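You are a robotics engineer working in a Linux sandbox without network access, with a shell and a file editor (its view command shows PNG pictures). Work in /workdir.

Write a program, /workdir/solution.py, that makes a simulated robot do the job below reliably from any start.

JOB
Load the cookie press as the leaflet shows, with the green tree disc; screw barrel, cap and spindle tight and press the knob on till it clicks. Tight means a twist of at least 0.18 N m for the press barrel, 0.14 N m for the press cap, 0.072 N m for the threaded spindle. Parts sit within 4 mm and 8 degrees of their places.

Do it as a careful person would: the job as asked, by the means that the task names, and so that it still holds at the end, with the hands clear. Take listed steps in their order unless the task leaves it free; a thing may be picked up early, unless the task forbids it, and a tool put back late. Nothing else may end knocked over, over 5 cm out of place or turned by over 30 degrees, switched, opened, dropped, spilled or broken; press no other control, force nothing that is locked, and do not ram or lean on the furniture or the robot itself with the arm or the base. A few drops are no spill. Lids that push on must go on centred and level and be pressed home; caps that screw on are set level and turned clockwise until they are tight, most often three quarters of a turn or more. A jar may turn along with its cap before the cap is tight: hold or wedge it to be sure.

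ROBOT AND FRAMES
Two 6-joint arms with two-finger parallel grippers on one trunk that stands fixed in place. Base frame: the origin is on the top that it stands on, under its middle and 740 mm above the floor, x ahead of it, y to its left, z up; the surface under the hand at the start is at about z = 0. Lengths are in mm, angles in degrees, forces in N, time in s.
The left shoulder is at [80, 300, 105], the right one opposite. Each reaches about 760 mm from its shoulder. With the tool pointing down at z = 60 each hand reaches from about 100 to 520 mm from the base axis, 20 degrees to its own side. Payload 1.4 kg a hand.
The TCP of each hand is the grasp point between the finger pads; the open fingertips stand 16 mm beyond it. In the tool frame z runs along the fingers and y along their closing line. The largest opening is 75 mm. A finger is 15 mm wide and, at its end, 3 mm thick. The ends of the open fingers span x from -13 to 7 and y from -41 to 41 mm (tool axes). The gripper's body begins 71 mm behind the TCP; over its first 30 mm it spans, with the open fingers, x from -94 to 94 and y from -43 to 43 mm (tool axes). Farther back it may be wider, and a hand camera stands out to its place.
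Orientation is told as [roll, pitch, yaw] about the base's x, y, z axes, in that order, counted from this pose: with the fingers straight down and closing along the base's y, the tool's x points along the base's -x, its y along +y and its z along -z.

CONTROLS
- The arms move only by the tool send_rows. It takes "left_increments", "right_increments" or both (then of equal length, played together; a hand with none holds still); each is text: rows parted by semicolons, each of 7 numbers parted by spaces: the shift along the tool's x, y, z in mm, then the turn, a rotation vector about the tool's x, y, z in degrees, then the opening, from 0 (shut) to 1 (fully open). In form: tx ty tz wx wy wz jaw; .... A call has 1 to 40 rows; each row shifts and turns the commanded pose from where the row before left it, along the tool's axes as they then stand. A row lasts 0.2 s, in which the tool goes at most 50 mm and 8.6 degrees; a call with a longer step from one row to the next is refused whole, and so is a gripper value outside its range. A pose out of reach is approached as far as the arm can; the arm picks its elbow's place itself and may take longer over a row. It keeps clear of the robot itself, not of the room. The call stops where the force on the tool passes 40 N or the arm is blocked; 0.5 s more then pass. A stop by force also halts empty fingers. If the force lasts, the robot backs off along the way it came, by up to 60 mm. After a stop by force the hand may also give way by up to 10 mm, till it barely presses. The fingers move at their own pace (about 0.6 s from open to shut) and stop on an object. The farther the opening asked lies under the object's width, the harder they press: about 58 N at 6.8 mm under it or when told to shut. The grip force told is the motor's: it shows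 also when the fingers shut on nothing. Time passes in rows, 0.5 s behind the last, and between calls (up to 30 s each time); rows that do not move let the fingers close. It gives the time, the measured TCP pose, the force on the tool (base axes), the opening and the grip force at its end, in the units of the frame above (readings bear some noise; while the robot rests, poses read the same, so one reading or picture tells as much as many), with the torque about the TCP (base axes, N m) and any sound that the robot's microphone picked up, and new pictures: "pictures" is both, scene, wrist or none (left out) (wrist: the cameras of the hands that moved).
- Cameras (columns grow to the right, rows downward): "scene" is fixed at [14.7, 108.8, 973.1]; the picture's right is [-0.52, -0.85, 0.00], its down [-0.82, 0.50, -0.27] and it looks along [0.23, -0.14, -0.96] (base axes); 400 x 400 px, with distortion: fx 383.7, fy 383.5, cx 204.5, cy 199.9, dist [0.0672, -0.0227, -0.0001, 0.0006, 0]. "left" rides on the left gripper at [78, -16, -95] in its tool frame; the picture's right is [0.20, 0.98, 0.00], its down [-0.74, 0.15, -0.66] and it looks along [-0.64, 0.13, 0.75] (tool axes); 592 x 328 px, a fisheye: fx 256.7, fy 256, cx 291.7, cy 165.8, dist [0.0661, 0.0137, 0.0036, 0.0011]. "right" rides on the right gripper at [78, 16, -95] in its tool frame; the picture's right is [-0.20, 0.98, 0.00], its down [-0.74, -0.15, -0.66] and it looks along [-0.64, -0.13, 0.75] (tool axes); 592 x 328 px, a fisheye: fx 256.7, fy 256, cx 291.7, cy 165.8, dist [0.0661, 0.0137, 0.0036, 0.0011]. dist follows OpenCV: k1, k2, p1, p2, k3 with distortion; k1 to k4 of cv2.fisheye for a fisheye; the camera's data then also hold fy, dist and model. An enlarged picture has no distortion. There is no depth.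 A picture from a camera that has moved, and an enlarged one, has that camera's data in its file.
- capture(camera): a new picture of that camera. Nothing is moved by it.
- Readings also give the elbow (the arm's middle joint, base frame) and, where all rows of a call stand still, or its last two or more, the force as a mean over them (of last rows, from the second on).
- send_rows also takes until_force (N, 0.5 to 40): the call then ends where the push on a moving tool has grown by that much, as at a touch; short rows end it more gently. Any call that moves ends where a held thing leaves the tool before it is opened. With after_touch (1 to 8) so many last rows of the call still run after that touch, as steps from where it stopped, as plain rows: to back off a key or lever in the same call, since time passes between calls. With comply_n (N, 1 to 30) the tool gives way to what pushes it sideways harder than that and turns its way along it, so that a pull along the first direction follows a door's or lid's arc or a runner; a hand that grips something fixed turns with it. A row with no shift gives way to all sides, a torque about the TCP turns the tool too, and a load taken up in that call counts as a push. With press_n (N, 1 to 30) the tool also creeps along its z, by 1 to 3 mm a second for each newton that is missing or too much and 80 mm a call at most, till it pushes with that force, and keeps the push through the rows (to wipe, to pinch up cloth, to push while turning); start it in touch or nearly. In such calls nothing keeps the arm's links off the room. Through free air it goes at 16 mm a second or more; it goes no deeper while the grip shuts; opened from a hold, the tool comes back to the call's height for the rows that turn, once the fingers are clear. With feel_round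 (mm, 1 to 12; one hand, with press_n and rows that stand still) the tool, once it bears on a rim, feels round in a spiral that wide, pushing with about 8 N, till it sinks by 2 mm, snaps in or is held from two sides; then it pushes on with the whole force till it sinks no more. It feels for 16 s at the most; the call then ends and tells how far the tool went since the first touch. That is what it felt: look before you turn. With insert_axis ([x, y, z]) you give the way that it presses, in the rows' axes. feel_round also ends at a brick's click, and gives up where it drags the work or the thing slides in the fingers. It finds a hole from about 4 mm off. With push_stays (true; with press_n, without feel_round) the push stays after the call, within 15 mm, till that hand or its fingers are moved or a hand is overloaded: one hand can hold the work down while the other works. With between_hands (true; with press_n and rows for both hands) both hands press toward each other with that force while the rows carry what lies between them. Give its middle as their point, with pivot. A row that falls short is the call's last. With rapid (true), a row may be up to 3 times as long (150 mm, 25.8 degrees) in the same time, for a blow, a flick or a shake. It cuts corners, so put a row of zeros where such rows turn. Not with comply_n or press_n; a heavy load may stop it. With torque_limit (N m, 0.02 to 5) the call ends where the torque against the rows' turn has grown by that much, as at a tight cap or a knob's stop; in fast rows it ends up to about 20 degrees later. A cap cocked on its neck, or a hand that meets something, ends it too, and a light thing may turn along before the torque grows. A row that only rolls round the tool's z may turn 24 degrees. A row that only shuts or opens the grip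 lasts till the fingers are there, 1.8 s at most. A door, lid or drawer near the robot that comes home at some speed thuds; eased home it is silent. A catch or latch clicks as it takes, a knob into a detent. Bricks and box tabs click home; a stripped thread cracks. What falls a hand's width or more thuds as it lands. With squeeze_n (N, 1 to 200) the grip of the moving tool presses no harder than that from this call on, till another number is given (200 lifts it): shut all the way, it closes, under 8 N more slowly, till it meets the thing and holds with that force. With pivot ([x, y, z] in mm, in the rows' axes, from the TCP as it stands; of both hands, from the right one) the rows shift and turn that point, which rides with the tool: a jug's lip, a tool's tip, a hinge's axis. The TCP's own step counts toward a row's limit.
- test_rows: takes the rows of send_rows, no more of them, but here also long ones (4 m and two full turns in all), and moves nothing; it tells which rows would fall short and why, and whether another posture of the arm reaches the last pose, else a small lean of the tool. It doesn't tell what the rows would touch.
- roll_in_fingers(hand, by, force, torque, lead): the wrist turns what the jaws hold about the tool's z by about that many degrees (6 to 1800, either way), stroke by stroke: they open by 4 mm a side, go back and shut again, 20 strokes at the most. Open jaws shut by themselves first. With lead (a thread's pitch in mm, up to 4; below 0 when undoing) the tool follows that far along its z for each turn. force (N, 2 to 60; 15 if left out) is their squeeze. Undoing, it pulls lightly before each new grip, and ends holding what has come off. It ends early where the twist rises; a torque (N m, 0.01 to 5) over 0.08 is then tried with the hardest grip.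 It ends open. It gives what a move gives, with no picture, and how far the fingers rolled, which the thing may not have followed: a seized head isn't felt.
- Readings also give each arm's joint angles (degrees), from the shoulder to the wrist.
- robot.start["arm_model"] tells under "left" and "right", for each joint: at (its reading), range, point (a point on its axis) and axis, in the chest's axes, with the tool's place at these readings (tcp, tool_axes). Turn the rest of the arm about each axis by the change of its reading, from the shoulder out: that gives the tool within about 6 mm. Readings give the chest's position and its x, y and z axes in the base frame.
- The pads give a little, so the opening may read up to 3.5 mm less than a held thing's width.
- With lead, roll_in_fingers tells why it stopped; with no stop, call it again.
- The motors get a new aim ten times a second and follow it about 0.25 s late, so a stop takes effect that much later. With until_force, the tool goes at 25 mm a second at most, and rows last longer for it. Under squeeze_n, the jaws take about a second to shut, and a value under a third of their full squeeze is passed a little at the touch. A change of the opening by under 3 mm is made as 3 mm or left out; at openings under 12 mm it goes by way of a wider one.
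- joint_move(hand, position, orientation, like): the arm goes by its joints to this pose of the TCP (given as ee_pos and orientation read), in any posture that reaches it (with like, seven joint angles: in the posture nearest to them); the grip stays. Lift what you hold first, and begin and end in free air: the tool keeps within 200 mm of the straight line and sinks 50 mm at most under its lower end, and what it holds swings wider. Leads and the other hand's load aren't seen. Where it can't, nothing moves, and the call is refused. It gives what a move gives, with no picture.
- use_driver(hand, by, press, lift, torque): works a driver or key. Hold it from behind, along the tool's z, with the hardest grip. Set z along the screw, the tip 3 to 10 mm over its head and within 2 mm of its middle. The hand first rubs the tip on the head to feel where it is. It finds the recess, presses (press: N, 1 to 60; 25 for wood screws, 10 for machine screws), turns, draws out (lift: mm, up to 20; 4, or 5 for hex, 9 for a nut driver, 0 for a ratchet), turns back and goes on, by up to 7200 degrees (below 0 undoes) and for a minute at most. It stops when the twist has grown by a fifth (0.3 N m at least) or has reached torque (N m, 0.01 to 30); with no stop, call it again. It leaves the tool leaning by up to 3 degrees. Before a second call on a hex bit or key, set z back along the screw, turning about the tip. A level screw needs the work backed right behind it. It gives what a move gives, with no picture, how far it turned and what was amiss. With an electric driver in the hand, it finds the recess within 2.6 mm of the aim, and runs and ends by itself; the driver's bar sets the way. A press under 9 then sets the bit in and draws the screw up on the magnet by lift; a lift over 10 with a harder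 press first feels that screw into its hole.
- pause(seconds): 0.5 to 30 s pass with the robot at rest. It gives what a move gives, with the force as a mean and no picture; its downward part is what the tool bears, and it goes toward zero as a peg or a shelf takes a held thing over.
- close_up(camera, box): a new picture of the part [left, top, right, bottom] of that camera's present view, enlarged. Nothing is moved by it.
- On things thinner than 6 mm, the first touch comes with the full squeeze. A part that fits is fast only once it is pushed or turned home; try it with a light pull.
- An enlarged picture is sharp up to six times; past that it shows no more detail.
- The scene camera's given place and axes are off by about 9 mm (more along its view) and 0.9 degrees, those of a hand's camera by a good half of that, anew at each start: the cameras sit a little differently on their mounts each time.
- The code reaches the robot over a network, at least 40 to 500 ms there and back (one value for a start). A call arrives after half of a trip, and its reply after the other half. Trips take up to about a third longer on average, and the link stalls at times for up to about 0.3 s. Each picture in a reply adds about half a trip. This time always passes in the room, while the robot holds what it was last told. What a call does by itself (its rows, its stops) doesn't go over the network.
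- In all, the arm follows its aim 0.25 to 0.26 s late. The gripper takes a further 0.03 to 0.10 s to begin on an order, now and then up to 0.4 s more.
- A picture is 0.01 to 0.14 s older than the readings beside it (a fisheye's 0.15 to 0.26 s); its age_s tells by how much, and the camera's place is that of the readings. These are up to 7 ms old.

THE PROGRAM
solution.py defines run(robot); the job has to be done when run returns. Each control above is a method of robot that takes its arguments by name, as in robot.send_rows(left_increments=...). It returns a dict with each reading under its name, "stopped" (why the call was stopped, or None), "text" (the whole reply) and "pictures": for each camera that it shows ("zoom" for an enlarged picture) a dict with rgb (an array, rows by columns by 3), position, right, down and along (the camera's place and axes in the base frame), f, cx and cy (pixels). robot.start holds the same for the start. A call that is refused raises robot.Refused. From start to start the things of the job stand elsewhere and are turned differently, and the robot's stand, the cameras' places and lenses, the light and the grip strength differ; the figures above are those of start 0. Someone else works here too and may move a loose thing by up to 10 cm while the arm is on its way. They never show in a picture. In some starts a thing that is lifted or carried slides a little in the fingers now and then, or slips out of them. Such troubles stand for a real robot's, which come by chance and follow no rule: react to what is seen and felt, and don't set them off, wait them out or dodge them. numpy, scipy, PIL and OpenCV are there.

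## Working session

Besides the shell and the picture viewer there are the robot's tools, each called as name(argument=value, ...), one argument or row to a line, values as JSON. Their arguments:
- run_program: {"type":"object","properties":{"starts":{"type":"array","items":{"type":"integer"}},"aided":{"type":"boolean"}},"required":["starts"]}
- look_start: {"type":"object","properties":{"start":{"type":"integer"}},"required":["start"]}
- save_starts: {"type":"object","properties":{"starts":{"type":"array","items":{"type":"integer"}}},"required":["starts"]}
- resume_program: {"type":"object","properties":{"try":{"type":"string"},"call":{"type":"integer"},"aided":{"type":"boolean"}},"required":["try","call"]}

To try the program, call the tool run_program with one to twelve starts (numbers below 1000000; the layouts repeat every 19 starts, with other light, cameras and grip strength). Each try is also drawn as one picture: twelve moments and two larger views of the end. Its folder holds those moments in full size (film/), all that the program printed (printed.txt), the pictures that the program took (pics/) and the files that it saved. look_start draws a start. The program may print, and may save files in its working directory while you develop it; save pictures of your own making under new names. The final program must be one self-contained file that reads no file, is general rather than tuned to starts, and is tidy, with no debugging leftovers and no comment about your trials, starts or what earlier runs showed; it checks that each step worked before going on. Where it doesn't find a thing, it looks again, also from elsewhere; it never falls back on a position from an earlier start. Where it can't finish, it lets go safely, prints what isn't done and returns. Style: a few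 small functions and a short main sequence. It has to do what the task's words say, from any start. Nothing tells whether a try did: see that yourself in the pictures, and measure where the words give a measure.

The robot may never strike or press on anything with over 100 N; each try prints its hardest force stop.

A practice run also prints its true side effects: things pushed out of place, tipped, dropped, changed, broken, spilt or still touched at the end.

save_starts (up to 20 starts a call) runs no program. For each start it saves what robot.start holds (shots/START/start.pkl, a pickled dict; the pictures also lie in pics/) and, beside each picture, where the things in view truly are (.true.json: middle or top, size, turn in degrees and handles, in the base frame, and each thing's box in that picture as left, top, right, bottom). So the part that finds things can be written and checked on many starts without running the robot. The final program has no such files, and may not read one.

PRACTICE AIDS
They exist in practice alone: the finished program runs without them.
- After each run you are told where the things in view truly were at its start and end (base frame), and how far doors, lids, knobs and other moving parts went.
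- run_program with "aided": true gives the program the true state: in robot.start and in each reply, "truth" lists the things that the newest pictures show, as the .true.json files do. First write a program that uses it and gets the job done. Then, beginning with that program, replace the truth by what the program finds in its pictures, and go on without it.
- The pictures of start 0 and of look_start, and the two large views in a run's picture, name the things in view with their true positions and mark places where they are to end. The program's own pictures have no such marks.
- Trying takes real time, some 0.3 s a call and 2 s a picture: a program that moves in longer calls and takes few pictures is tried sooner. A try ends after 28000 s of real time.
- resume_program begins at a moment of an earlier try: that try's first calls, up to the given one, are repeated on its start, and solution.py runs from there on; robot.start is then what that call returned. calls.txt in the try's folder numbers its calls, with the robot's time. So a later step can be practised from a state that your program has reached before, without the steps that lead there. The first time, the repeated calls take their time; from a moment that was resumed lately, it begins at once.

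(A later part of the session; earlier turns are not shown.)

```bash
cd /workdir && ls && ls src && cat build.sh && wc -l src/*.py core.py && cat harness.py
```

```text
__pycache__
ba.py
build.sh
cal
core.py
dev.py
dry.py
ed.py
errfit.py
errfit2.py
fake.py
harness.py
kin.py
lg.sh
mont.py
off.py
pics
ref
runs
shots
solution.py
src
start0
t_abs.py
t_base.py
t_cal.py
t_calib.py
t_col.py
t_design.py
t_dir.py
t_find.py
t_find2.py
t_hand.py
t_lay.py
t_plan.py
t_plan2.py
t_plan3.py
t_prof.py
t_ref.py
t_rim.py
t_rim2.py
t_rz.py
t_st.py
t_stiff.py
t_tips.py
t_v2.py
t_v3.py
t_view.py
tmp
vis.py
a_geom.py
a_parts.py
b_cam.py
c_calib.py
d_arm.py
e_fit.py
f_find.py
m_survey.py
n_look.py
p_hands.py
q_screw.py
z_main.py
cat /workdir/src/*.py > /workdir/core.py
   151 src/a_geom.py
   197 src/a_parts.py
    76 src/b_cam.py
    93 src/c_calib.py
   204 src/d_arm.py
    89 src/e_fit.py
   171 src/f_find.py
    81 src/m_survey.py
   107 src/n_look.py
   262 src/p_hands.py
    92 src/q_screw.py
    64 src/z_main.py
  1587 core.py
  3174 total
"""dev wrapper round core.run: logs steps, fits and truth"""
from off import *
import builtins
def install(robot,pics=True):
    st=types.SimpleNamespace(n=0,table=None,arms=None)
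    def T(n):
        t=robot.truth
        if n not in t or 'ring' not in t: return ''
        r=np.array(t['ring']['centre'],float); c=np.array(t[n]['centre'],float)
        return f"| T {c-r*[1,1,0] if norm((c-r)[:2])<30 and n!='ring' else c} t{t[n]['tilt']:.0f} y{t[n]['yaw']:.0f}"
    plain=core.sight; pm=core.match; last=[]
    def match(*a):
        m=pm(*a); last.append(round(float(m),2)); return m
    core.match=match
    def sight(parts,view,shift,tilt,pivot,others,*more):
        p=parts[0]; c0=p.middle; a0=p.axis; last.clear(); ok=plain(parts,view,shift,tilt,pivot,others,*more); st.n+=1; name=f'f{robot.n:03d}_{st.n:03d}_{p.name}'
        if pics: cv2.imwrite(name+'.jpg',draw(view,parts,others=others),[1,85])
        log('  fit',name,'' if ok else 'FAILED',last,'at',np.round(p.at(0),1),'moved',np.round(p.middle-c0,1),'tilt',round(angle(p.axis,UP),1),'by',round(angle(p.axis,a0),1),T(p.name)); return ok
    core.sight=sight
    def wrap(name,before=None,after=None):
        f=getattr(core,name)
        def g(*a,**k):
            if before: log('>>',name,robot.n,before(*a,**k))
            r=f(*a,**k)
            if after: log('<<',name,after(r,*a,**k))
            return r
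        setattr(core,name,g)
    pitch=lambda h:round(np.degrees(np.arctan2(-h[0,2],-h[2,2])))
    wrap('stance',None,lambda r,*a:f'{r.arm.name} score {r.score:.1f} pitch {pitch(r.hold)}')
    wrap('sweep',None,lambda r,*a:f'{r[0].name} pitch {pitch(r[1])} start {r[2]} span {r[3]}')
    wrap('astray',None,lambda r,tb,p,h:f'{np.round(r,1)} {T(p.name)}')
    wrap('stroke',None,lambda r,arm,ax,h,s,sp,th,tw:f'{s-r:.0f} deg {np.array(tw[-6:])} F {arm.force} {T("ring")}')
    wrap('search',lambda a,t,n,k:n)
    wrap('put_in',lambda a:a.load.name)
    def chart(r,tb,views,*a):
        pickle.dump(([freeze(v) for v in views],robot.start,tb),open(f'survey{robot.n}.pkl','wb'))
        return ' '.join(f'{n} {np.round(p.middle)} t{angle(p.axis,UP):.0f}' for n,p in tb.parts.items())
    wrap('chart',None,chart); wrap('find',None,lambda r,t,p,*a:f'{p.name} {r:.2f}')
    def begin(arms,tb,part):
        if pics: mark(robot,arms,tb,'at_'+part.name)
        return part.name.upper()+f' cpu {time.process_time():.0f}'
    wrap('assemble',begin,lambda r,a,t,p:T(p.name))
    def pr(*a): builtins.print(*a); log('!!',*a)
    core.print=pr
def mark(robot,arms,tb,name):
    keep=[(a.robot,a.reply) for a in arms]
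    for a in arms: a.robot=None; a.reply=None
    pickle.dump((arms,tb,robot.n,robot.truth),open(f'{name}.pkl','wb'))
    for a,k in zip(arms,keep): a.robot,a.reply=k
def dev_run(robot):
    robot=Spy(robot); install(robot)
    try: core.run(robot)
    except Exception: log(traceback.format_exc()); print(traceback.format_exc()[-900:])
    log('END',robot.n,robot.clock,f'cpu {time.process_time():.0f}')
def dev_resume(robot,path,step,last='knob'):
    robot=Spy(robot); arms,tb,robot.n,robot.truth=pickle.load(open(f'/workdir/runs/{path}/at_{step}.pkl','rb')); install(robot)
    for a in arms: a.robot=robot
    try:
        for n in STEPS[STEPS.index(step):STEPS.index(last)+1]: core.assemble(arms,tb,tb.parts[n])
        park(arms)
    except Exception: log(traceback.format_exc()); print(traceback.format_exc()[-900:])
```

```bash
cd /workdir && sed -n 1,520p core.py
```

```text
"""Loads a cookie press with two arms, as its leaflet shows.

The hand cameras first calibrate the arms and survey the table. Every part is round, so its
place is found by fitting its turned outline to the edges in a picture. Lengths are in mm,
angles in degrees, poses are 4 x 4 matrices in the base frame.
"""
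import itertools
from collections import namedtuple
from functools import cached_property

import cv2
import numpy as np
from scipy import ndimage
from scipy.spatial.transform import Rotation

X, Y, UP = np.eye(3)
HANGING = np.diag([-1.0, 1.0, -1.0])    # the tool's axes with the fingers straight down
YAWS = np.arange(-180, 180, 6.0)


class Trouble(Exception):
    """A step did not work."""


class Missing(Trouble):
    """A thing is not where it was last seen."""

    def __init__(self, name):
        super().__init__(f"the {name} is not where it should be")
        self.name = name


class Slipped(Missing):
    """A thing has left the fingers."""


# ---------------------------------------------------------------- geometry

def norm(v):
    return np.linalg.norm(v, axis=-1)


def unit(v):
    return v / (norm(v)[..., None] + 1e-12)


def turn(vector):
    matrix = Rotation.from_rotvec(np.reshape(vector, (-1, 3)), degrees=True).as_matrix()
    return matrix.reshape(np.shape(vector) + (3,))


def turn_of(matrix):
    return Rotation.from_matrix(matrix.reshape(-1, 3, 3)).as_rotvec(degrees=True).reshape(matrix.shape[:-1])


def angle(a, b):
    return np.degrees(np.arctan2(norm(np.cross(a, b)), np.sum(a * b, -1)))


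def pose(point=(0, 0, 0), axes=np.eye(3)):
    point = np.asarray(point, float)
    out = np.zeros(np.broadcast_shapes(point.shape[:-1], axes.shape[:-2]) + (4, 4))
    out[..., :3, :3], out[..., :3, 3], out[..., 3, 3] = axes, point, 1
    return out


def carry(frame, points):
    """Points given in a frame, told in the frame that it stands in."""
    return points @ np.swapaxes(frame[..., :3, :3], -1, -2) + (
        frame[:3, 3] if frame.ndim == 2 else frame[..., None, :3, 3])


def swing(point, vector):
    """The motion that turns by a rotation vector about a point."""
    axes = turn(vector)
    return pose(point - axes @ point, axes)


def lifted(frame, by):
    return pose(np.multiply.outer(by, UP)) @ frame


def backed(tool, by):
    return tool @ pose(-by * UP)


def spun(frame, yaws):
    return frame @ pose(axes=turn(np.multiply.outer(yaws, UP)))


def across(axis):
    """Two directions square to an axis and to each other."""
    u = unit(np.cross(Y if abs(axis[1]) < 0.9 else UP, axis))
    return u, np.cross(axis, u)


def grid(*ranges):
    """All combinations of values, as one array for each range."""
    return np.reshape(np.meshgrid(*ranges), (len(ranges), -1))


def facing(yaw, pitch=0.0, lean=0.0):
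    """Tool axes: the fingers point down, then out by pitch and aside by lean, toward yaw."""
    outer = np.multiply.outer
    return turn(outer(yaw, UP)) @ turn(outer(lean, X)) @ turn(outer(pitch, -Y)) @ HANGING


class Linkage:
    """An arm's kinematics, for many postures at once."""
    JOINTS = [0, 1, 3, 4, 5, 6]

    def __init__(self, model, chest):
        self.home, self.limits, points, axes = (
            np.array(model[key])[self.JOINTS] for key in ("at", "range", "point", "axis"))
        self.points, self.axes = points + chest, unit(axes)
        self.tool = pose(np.add(model["tcp"], chest), turn(turn_of(np.array(model["tool_axes"]).T)))

    def forward(self, q):
        """The tool's pose, and a point on each joint's axis with its direction."""
        frame, points, axes = np.eye(4), [], []
        for j in range(6):
            frame = frame @ swing(self.points[j], (q[..., j, None] - self.home[j]) * self.axes[j])
            axes.append(frame[..., :3, :3] @ self.axes[j])
            points.append(frame[..., :3, :3] @ self.points[j] + frame[..., :3, 3])
        return frame @ self.tool, np.stack(points, -2), np.stack(axes, -2)

    def inverse(self, goal):
        """Joint angles for tool poses, and how many degrees they keep from the joints' ends."""
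        q = np.zeros(goal.shape[:-2] + (6,)) + self.home
        wrist = goal[..., :3, :] @ np.linalg.solve(self.tool, np.append(self.points[5], 1))
        out = wrist - self.points[0]
        heading = np.degrees(np.arctan2(out[..., 1], out[..., 0]))
        q[..., 0] = heading * self.axes[0, 2]
        side = turn(heading[..., None] * UP) @ Y
        roll = np.arctan2(np.sum(goal[..., :3, 0] * side, -1), np.sum(goal[..., :3, 1] * side, -1))
        q[..., 5] = -np.degrees(roll) * self.axes[5, 2]
        for _ in range(25):
            tool, points, axes = self.forward(q)
            twist = turn_of(goal[..., :3, :3] @ np.swapaxes(tool[..., :3, :3], -1, -2))
            miss = np.concatenate([goal[..., :3, 3] - tool[..., :3, 3], 3 * twist], -1)
            if norm(miss).max() < 0.01:
                break
            lever = np.radians(np.cross(axes, tool[..., None, :3, 3] - points))
            slope = np.concatenate([lever, 3 * axes], -1)
            step = np.linalg.solve(slope @ np.swapaxes(slope, -1, -2) + 0.02 * np.eye(6),
                                   slope @ miss[..., None])[..., 0]
            q = q + step * 20 / np.maximum(20, norm(step))[..., None]
        room = np.minimum(q - self.limits[:, 0], self.limits[:, 1] - q).min(-1)
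        return q, np.where(norm(miss) < 0.5, room, -90.0)


# ---------------------------------------------------------------- parts

# Half sections as (radius, height) corners, counterclockwise.
SECTIONS = {
    "ring": [(20.4, 0), (27.6, 0), (27.6, 22), (25.3, 22), (24, 20.8), (24, 10), (18.7, 10)],
    "disc": [(0, 0), (23.4, 0), (23.4, 2.4), (0, 2.4)],
    "barrel": [(21, 0), (22.6, 0), (23.4, 1.5), (22.6, 9), (22.6, 96), (23.4, 103.5), (22.6, 105), (21.8, 105),
               (21, 104.2)],
    "dough": [(0, 0), (17.3, 0), (19.3, 2), (19.3, 77), (17.3, 79), (0, 79)],
    "piston": [(0, 0), (18.9, 0), (20.35, 1.5), (20.35, 13), (9.5, 13), (9.5, 23), (6.7, 23), (5.7, 22),
               (5.7, 8), (0, 8)],
    "cap": [(24, 0), (27.7, 0), (27.7, 14), (25.6, 16), (11, 17), (11, 26), (6.6, 26), (5.4, 24.9),
            (5.4, 12), (24, 12)],
    "spindle": [(0, 0), (4.7, 0), (4.7, 82), (10.9, 82), (10.9, 96), (4, 96), (4, 107), (2.8, 108), (0, 108)],
    "knob": [(0, 0), (19, 0), (22, 3), (22, 15), (16, 21), (0, 21)],
}


# The heights of each part's foot in the finished press and where it rests when it is put in,
# the height of the rim that it has to pass, and how far off the vertical it is best seen there.
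Place = namedtuple("Place", "seat rest rim slant")
PLACES = {
    "disc": Place(10, 10, 22, 20), "barrel": Place(12.4, 17.4, 22, 50), "dough": Place(12.4, 12.4, 117, 20),
    "piston": Place(91.4, 91.4, 117, 25), "cap": Place(106, 110.5, 117, 50), "spindle": Place(112, 128, 132, 55),
    "knob": Place(207.5, 209.5, 220, 55),
}
INNER = ("disc", "dough", "piston")


class Part:
    """A turned body. Its frame stands at the middle of its foot, with z along its axis."""
    GRAIN, BORDER = 0.25, 4

    def __init__(self, name, section=None, frame=None):
        self.name, self.frame = name, frame
        self.level = 0.0            # the height of its foot in the press
        self.dent = np.zeros(3)     # along which of its directions a grip squashes it, and by what share
        self.section = np.array(SECTIONS[name.split()[-1]] if section is None else section, float)
        self.radius, self.height = self.section.max(0)
        self.limit = np.array([self.radius, self.height + self.BORDER]) + self.BORDER
        solid = np.zeros((self.limit / self.GRAIN).astype(int)[::-1] + 2, np.uint8)
        cv2.fillPoly(solid, [np.rint((self.section + [0, self.BORDER]) / self.GRAIN).astype(np.int32)], 1)
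        self.field = (ndimage.distance_transform_edt(1 - solid) - ndimage.distance_transform_edt(solid)) * self.GRAIN

    @property
    def axis(self):
        return self.frame[:3, 2]

    def at(self, height):
        return self.frame[:3, 3] + height * self.axis

    @property
    def middle(self):
        return self.at(self.height / 2)

    @property
    def centre(self):
        return self.frame @ pose(self.height / 2 * UP)

    @property
    def end_for_end(self):
        return pose(self.height * UP, turn(180 * X))

    def reverse(self):
        self.frame = self.frame @ self.end_for_end

    def circle(self, radius, height):
        """Points round the axis, for one radius or many."""
        return carry(self.frame, np.multiply.outer(radius, turn(YAWS[:, None] * UP) @ X) + height * UP)

    def gap(self, points):
        """How far points lie outside of the body."""
        offset = points - self.frame[:3, 3]
        height = offset @ self.axis
        radius = np.sqrt(np.abs(np.einsum("...i,...i", offset, offset) - height ** 2))
        r, h = np.minimum(radius, self.limit[0]), np.clip(height + self.BORDER, 0, self.limit[1])
        near = self.field[(h / self.GRAIN + 0.5).astype(int), (r / self.GRAIN + 0.5).astype(int)]
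        return near + np.hypot(radius - r, height + self.BORDER - h)

    def edges(self, eye, spacing):
        """Points on the creases and on the outline as seen from the eye, with the edges' directions."""
        eye = carry(np.linalg.inv(self.frame), eye)
        points, directions = [], []
        for (r, h), (r2, h2) in zip(self.section, np.roll(self.section, -1, 0)):
            around = np.linspace(0, 2 * np.pi, int(2 * np.pi * r / spacing), endpoint=False)
            out = np.c_[np.cos(around), np.sin(around), 0 * around]
            points.append(r * out + h * UP)
            directions.append(np.cross(UP, out))
            if h == h2 or r + r2 == 0:
                continue
            grazing = (r + (eye[2] - h) * (r2 - r) / (h2 - h)) / norm(eye[:2])
            share = np.linspace(0, 1, int(abs(h2 - h) / spacing) + 2)[1:-1, None]
            for side in (-1, 1) if abs(grazing) < 1 else ():
                around = np.arctan2(eye[1], eye[0]) + side * np.arccos(grazing)
                out = np.array([np.cos(around), np.sin(around), 0])
                along = (r2 - r) * out + (h2 - h) * UP
                points.append(r * out + h * UP + share * along)
                directions.append(unit(along) + 0 * share)
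        return carry(self.frame, np.concatenate(points)), np.concatenate(directions) @ self.frame[:3, :3].T

    def hides(self, points, eye):
        """Which points the body hides from the eye."""
        toward, walked = unit(eye - points), np.full(len(points), 0.5)
        hidden = np.zeros(len(points), bool)
        for _ in range(40):
            gap = self.gap(points + walked[:, None] * toward)
            hidden |= gap < -0.4
            walked = np.minimum(walked + np.maximum(0.6 * gap, 0.2 + 0.15 * walked.clip(0, 8)), norm(eye - points))
        return hidden


def standing(point, axis=UP):
    """A frame at a point, with z along an axis."""
    return pose(point, np.column_stack([*across(axis), axis]))


def outline(parts):
    return np.concatenate([part.edges(part.middle + [300, 200, 100], 6)[0] for part in parts])


# ---------------------------------------------------------------- the hand

# A finger's cuts: the tool's z, from x, to x, and the thickness.
FINGER = np.array([(15.5, 0, 7, 3), (0, -13, 7, 6), (-25, -33, 7, 13), (-45, -56, 6, 21), (-59, -84, 5, 26),
                   (-71, -86, 4, 26)])


def finger_corners(width):
    """The corners of both fingers' cuts at an opening, in the tool's frame."""
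    return np.array([[[(x, side * (width / 2 + y), z) for x in (back, front) for y in (0, thick)]
                      for z, back, front, thick in FINGER] for side in (-1, 1)])


def hand_balls(width, side):
    """Balls that cover the hand, as x, y, z and radius in the tool's frame."""
    balls = []
    for z in (14, 9, 3, -4, -12, -22, -33, -45, -57, -66):
        back, front, thick = (np.interp(-z, -FINGER[:, 0], FINGER[:, k]) for k in (1, 2, 3))
        radius = thick / 2
        for x in np.linspace(back + radius, front - radius, int((front - back) / (thick + 4)) + 2):
            balls += [(x, sign * (width / 2 + radius), z, radius) for sign in (-1, 1)]
    balls += [(x, y, -87, 17) for x in (-79, -55, -31, -7) for y in (-36, -12, 12, 36)]
    balls += [(-44, 0, z, 36) for z in (-115, -145)]
    return np.array(balls + [(22, -5 * side, -122, 14), (54, -10 * side, -115, 14), (86, -16 * side, -106, 20)])


# ---------------------------------------------------------------- the table

BOARD, POST, TALLEST = 8, 22, 120       # the heights of the boards, the discs' posts and the loose parts
BOARD_SPAN = 205                        # how far a board may reach from a stand on it


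def pillar(name, foot, radius, height):
    return Part(name, [(0, 0), (radius, 0), (radius, height), (0, height)], pose(foot))


class Table:
    """What stands where."""

    def __init__(self):
        self.parts, self.press, self.leaflet = {}, [], None      # press: the parts put together so far
        self.floor = TALLEST        # what the hands stay above
        self.stands = [pillar("post", -999 * UP, 12, POST), pillar("holder", -999 * UP, 14, 36)]
        self.fixtures = [pillar("pole", (0, 0, 0), 25, 500), pillar("pole's foot", (0, 0, 0), 55, 25),
                         pillar("left base", (65, 300, 0), 55, 150), pillar("right base", (65, -300, 0), 55, 150)]

    def seat(self, height):
        return pose(self.press[0].at(0) + np.multiply.outer(height, UP))

    def stack(self, point, height):
        """Stands the press upright, with this height of its axis at a point."""
        for part in self.press:
            part.frame = pose(point + (part.level - height) * UP)

    def add(self, part, level):
        part.level, part.frame = level, self.seat(level)
        self.press.append(part)

    def around(self, part):
        return [thing for thing in self.things([part]) if norm(thing.middle - part.middle) < 150]

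    def things(self, but=()):
        return [thing for thing in (*self.parts.values(), *self.stands, *self.fixtures) if thing not in but]

    def gap(self, points, but=()):
        """How far points keep from the things on the table."""
        gap = np.full(points.shape[:-1], 70.0)
        if self.leaflet is not None:
            frame, half = self.leaflet
            beyond = np.abs((points - frame[:3, 3]) @ frame[:3, :3]) - half
            gap = np.minimum(gap, norm(np.maximum(beyond, 0)) + np.minimum(beyond.max(-1), 0))
        for thing in self.things(but):
            near = norm(points - thing.middle) < np.hypot(thing.radius, thing.height / 2) + 70
            gap[near] = np.minimum(gap[near], thing.gap(points[near]))
        return gap


# ---------------------------------------------------------------- cameras

def camera_pose(picture):
    return pose(picture["position"], turn(turn_of(np.array([picture[key] for key in ("right", "down", "along")]).T)))


class View:
    """A hand camera's picture with the posture that it was taken in."""

    def __init__(self, arm, picture):
        self.arm, self.q, self.width, self.rgb = arm, arm.q, arm.width, picture["rgb"]
        self.focus = np.array([picture["f"], picture.get("fy", picture["f"])])
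        self.centre = np.array([picture["cx"], picture["cy"]])
        self.fisheye = picture["dist"] if picture.get("model") == "fisheye" else None
        self.grain = self.focus[0] / arm.lens["f"] / 2 if self.fisheye is None else 1.0
        self.place()

    def place(self):
        self.tool = self.arm.links.forward(self.q + self.arm.offsets)[0]
        self.frame = self.tool @ self.arm.mount
        self.eye = self.frame[:3, 3]

    def bend(self, off_axis):
        return np.polyval(np.append(self.fisheye[::-1], 1), off_axis ** 2)

    def project(self, points):
        local = (points - self.eye) @ self.frame[:3, :3]
        side = norm(local[..., :2]) + 1e-9
        off_axis = np.arctan2(side, local[..., 2])
        if self.fisheye is None:
            radius = np.tan(np.minimum(off_axis, 1.5))
        else:
            radius = off_axis * self.bend(off_axis)
        return self.centre + self.focus * local[..., :2] * (radius / side)[..., None]

    def rays(self, pixels):
        """Directions of sight in the camera's own axes."""
        flat = (pixels - self.centre) / self.focus
        radius = norm(flat)[..., None]
        off_axis = np.arctan(radius)
        if self.fisheye is not None:
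            for _ in range(12):
                off_axis = radius / self.bend(off_axis)
        return np.concatenate([unit(flat) * np.sin(off_axis), np.cos(off_axis)], -1)

    def inside(self, pixels, border=2):
        return np.all((pixels > border) & (pixels < np.array(self.rgb.shape[1::-1]) - 1 - border), -1)

    @cached_property
    def fingers(self):
        """The pixels that the fingers cover."""
        mask = np.zeros(self.rgb.shape[:2], np.uint8)
        for cuts in self.project(carry(self.tool, finger_corners(self.width + 1.5))):
            for lower, upper in zip(cuts, cuts[1:]):
                corners = np.concatenate([lower, upper]).clip(-9000, 9000)
                cv2.fillConvexPoly(mask, cv2.convexHull(corners.astype(np.int32)), 1)
        return ndimage.distance_transform_edt(1 - mask) < 0.012 * self.focus[0] if mask.any() else mask > 0

    def clear(self, pixels):
        """Which pixels lie in the picture and beside the fingers."""
        inside = self.inside(pixels)
        columns, rows = np.moveaxis(np.where(inside[..., None], pixels + 0.5, 0).astype(int), -1, 0)
        return inside & ~self.fingers[rows, columns]

    @cached_property
    def tones(self):
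        """Brightness and two hues, on scales that shade and colour cast only shift."""
        red, green, blue = np.moveaxis(np.log(self.rgb + np.float32(12)), -1, 0)
        return np.stack([(red + green + blue) / 3, 1.5 * (red - green), 1.2 * (green - blue)], -1)

    def slopes(self, blur):
        """The tones' steps to the right and downward, at a blur in pixels."""
        smooth = cv2.GaussianBlur(self.tones, (0, 0), blur) * np.float32(2.5 * blur / 8)
        return cv2.Sobel(smooth, -1, 1, 0), cv2.Sobel(smooth, -1, 0, 1)


# ---------------------------------------------------------------- calibration

FINGERTIPS = np.array([[5.3, -38.6, 15.0], [5.3, 38.6, 15.0]])     # open, in the tool's frame


def matched_rays(views):
    """For pairs of views, the rays to the features that both show."""
    sift, matcher = cv2.SIFT_create(900, contrastThreshold=0.015), cv2.BFMatcher()
    features = []
    for view in views:
        points, looks = sift.detectAndCompute(cv2.cvtColor(view.rgb, cv2.COLOR_RGB2GRAY), None)
        features.append((view.rays(np.array([p.pt for p in points]) - 0.25), looks))
    for i, j in itertools.combinations(range(len(views)), 2):
        pairs = [(m.queryIdx, m.trainIdx) for m, rival in matcher.knnMatch(features[i][1], features[j][1], k=2)
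                 if m.distance < 0.72 * rival.distance]
        pairs = np.array(pairs, int).reshape(-1, 2)
        a, b = features[i][0][pairs[:, 0]], features[j][0][pairs[:, 1]]
        moved = angle(a, b) > 1
        if moved.sum() >= 15:
            yield i, j, a[moved], b[moved]


def fingertip_rays(views):
    """Rays to the tips of the open fingers, which stay dark and in place while the hand moves."""
    view, zoom = views[0], 4
    grey = np.percentile([v.rgb[..., 0] for v in views], 75, axis=0).astype(np.float32)
    grey = cv2.resize(grey, None, fx=zoom, fy=zoom, interpolation=cv2.INTER_CUBIC)
    rays = []
    for tip in FINGERTIPS:
        end, root = view.project(carry(view.tool, np.array([tip, tip - 15 * UP])))
        corner = ((end - 40) * zoom).astype(int)
        patch = grey[corner[1]:corner[1] + 80 * zoom, corner[0]:corner[0] + 80 * zoom]
        dark = patch < (np.percentile(patch, 4) + np.median(patch)) / 2
        labels = ndimage.label(dark)[0]
        finger = labels == np.bincount(labels[-1][labels[-1] > 0], minlength=1).argmax()
        pixels = (np.argwhere(finger)[:, ::-1] + corner + 0.5) / zoom - 0.5
        reach = pixels @ unit(end - root)
        rays.append(view.rays(pixels[reach > reach.max() - 1.2].mean(0)))
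    return np.array(rays)


def calibrate(arms, views):
    """Finds each arm's joint offsets and camera mount, such that all views agree.

    The unknowns are six offsets and six mount errors an arm, and each view's play in the joints.
    """
    pairs = list(matched_rays(views))
    if len(pairs) < 2 * len(views):
        raise Trouble("the hand cameras show too little to calibrate the arms by")
    tips = [fingertip_rays([v for v in views if v.arm is arm]) for arm in arms]
    mounts = [arm.mount for arm in arms]
    spread = np.concatenate([[1.5, 0.7, 1, 2.5, 2.5, 2.5, 5, 5, 5, 0.5, 0.5, 0.5]] * len(arms)
                            + [[0.12, 0.08, 0.1, 0.2, 0.2, 0.2]] * len(views))
    owner = [arms.index(view.arm) for view in views]
    columns = [np.r_[12 * k:12 * k + 12, 12 * len(arms) + 6 * i + np.arange(6)] for i, k in enumerate(owner)]

    def mount(k, x):
        return pose(mounts[k][:3, 3] + x[..., 6:9], turn(x[..., 9:12]) @ mounts[k][:3, :3])

    def nudged(x):
        return x + 1e-3 * np.eye(len(x) + 1, len(x), -1)

    def add(where, misses, tolerance, weight):
        slope = (misses[1:] - misses[0]) / 1e-3
        weighted = slope * weight / (1 + (misses[0] / tolerance) ** 2) ** 2
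        np.add.at(curvature, np.ix_(where, where), weighted @ slope.T)
        np.add.at(gradient, where, weighted @ misses[0])

    x = np.zeros(len(spread))
    for tolerance in np.r_[np.geomspace(4, 0.2, 12), 0.2, 0.2]:
        curvature, gradient = np.diag(spread ** -2), x / spread ** 2
        frames = []
        for view, k, where in zip(views, owner, columns):
            y = nudged(x[where])
            frames.append(view.arm.links.forward(view.q + y[:, :6] + y[:, 12:])[0] @ mount(k, y))
        for i, j, a, b in pairs:
            one, other = frames[i][np.r_[0:19, [0] * 18]], frames[j][np.r_[[0] * 19, 1:19]]
            base = unit(other[:, None, :3, 3] - one[:, None, :3, 3])
            a, b = a @ np.swapaxes(one[:, :3, :3], 1, 2), b @ np.swapaxes(other[:, :3, :3], 1, 2)
            gap = np.sum(np.cross(a, b) * base, -1) / np.hypot(norm(np.cross(a, base)), norm(np.cross(b, base)))
            add(np.r_[columns[i], columns[j]], np.degrees(gap), tolerance, 0.3 / tolerance ** 2)
        for k, seen in enumerate(tips):
            where = np.arange(12 * k, 12 * k + 12)
            expected = unit(carry(np.linalg.inv(mount(k, nudged(x[where]))), FINGERTIPS))
            add(where, np.degrees(expected - seen).reshape(13, -1), 10 * tolerance, 40)
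        x -= np.linalg.solve(curvature, gradient)
    for k, arm in enumerate(arms):
        arm.offsets, arm.mount = x[12 * k:12 * k + 6], mount(k, x[12 * k:12 * k + 12])
    for i, view in enumerate(views):
        view.q = view.q + x[columns[i][12:]]
        view.place()


# ---------------------------------------------------------------- arms

STIFFNESS = np.array([350, 350, 350, 10, 10, 10])           # of the joints, N m a radian
```

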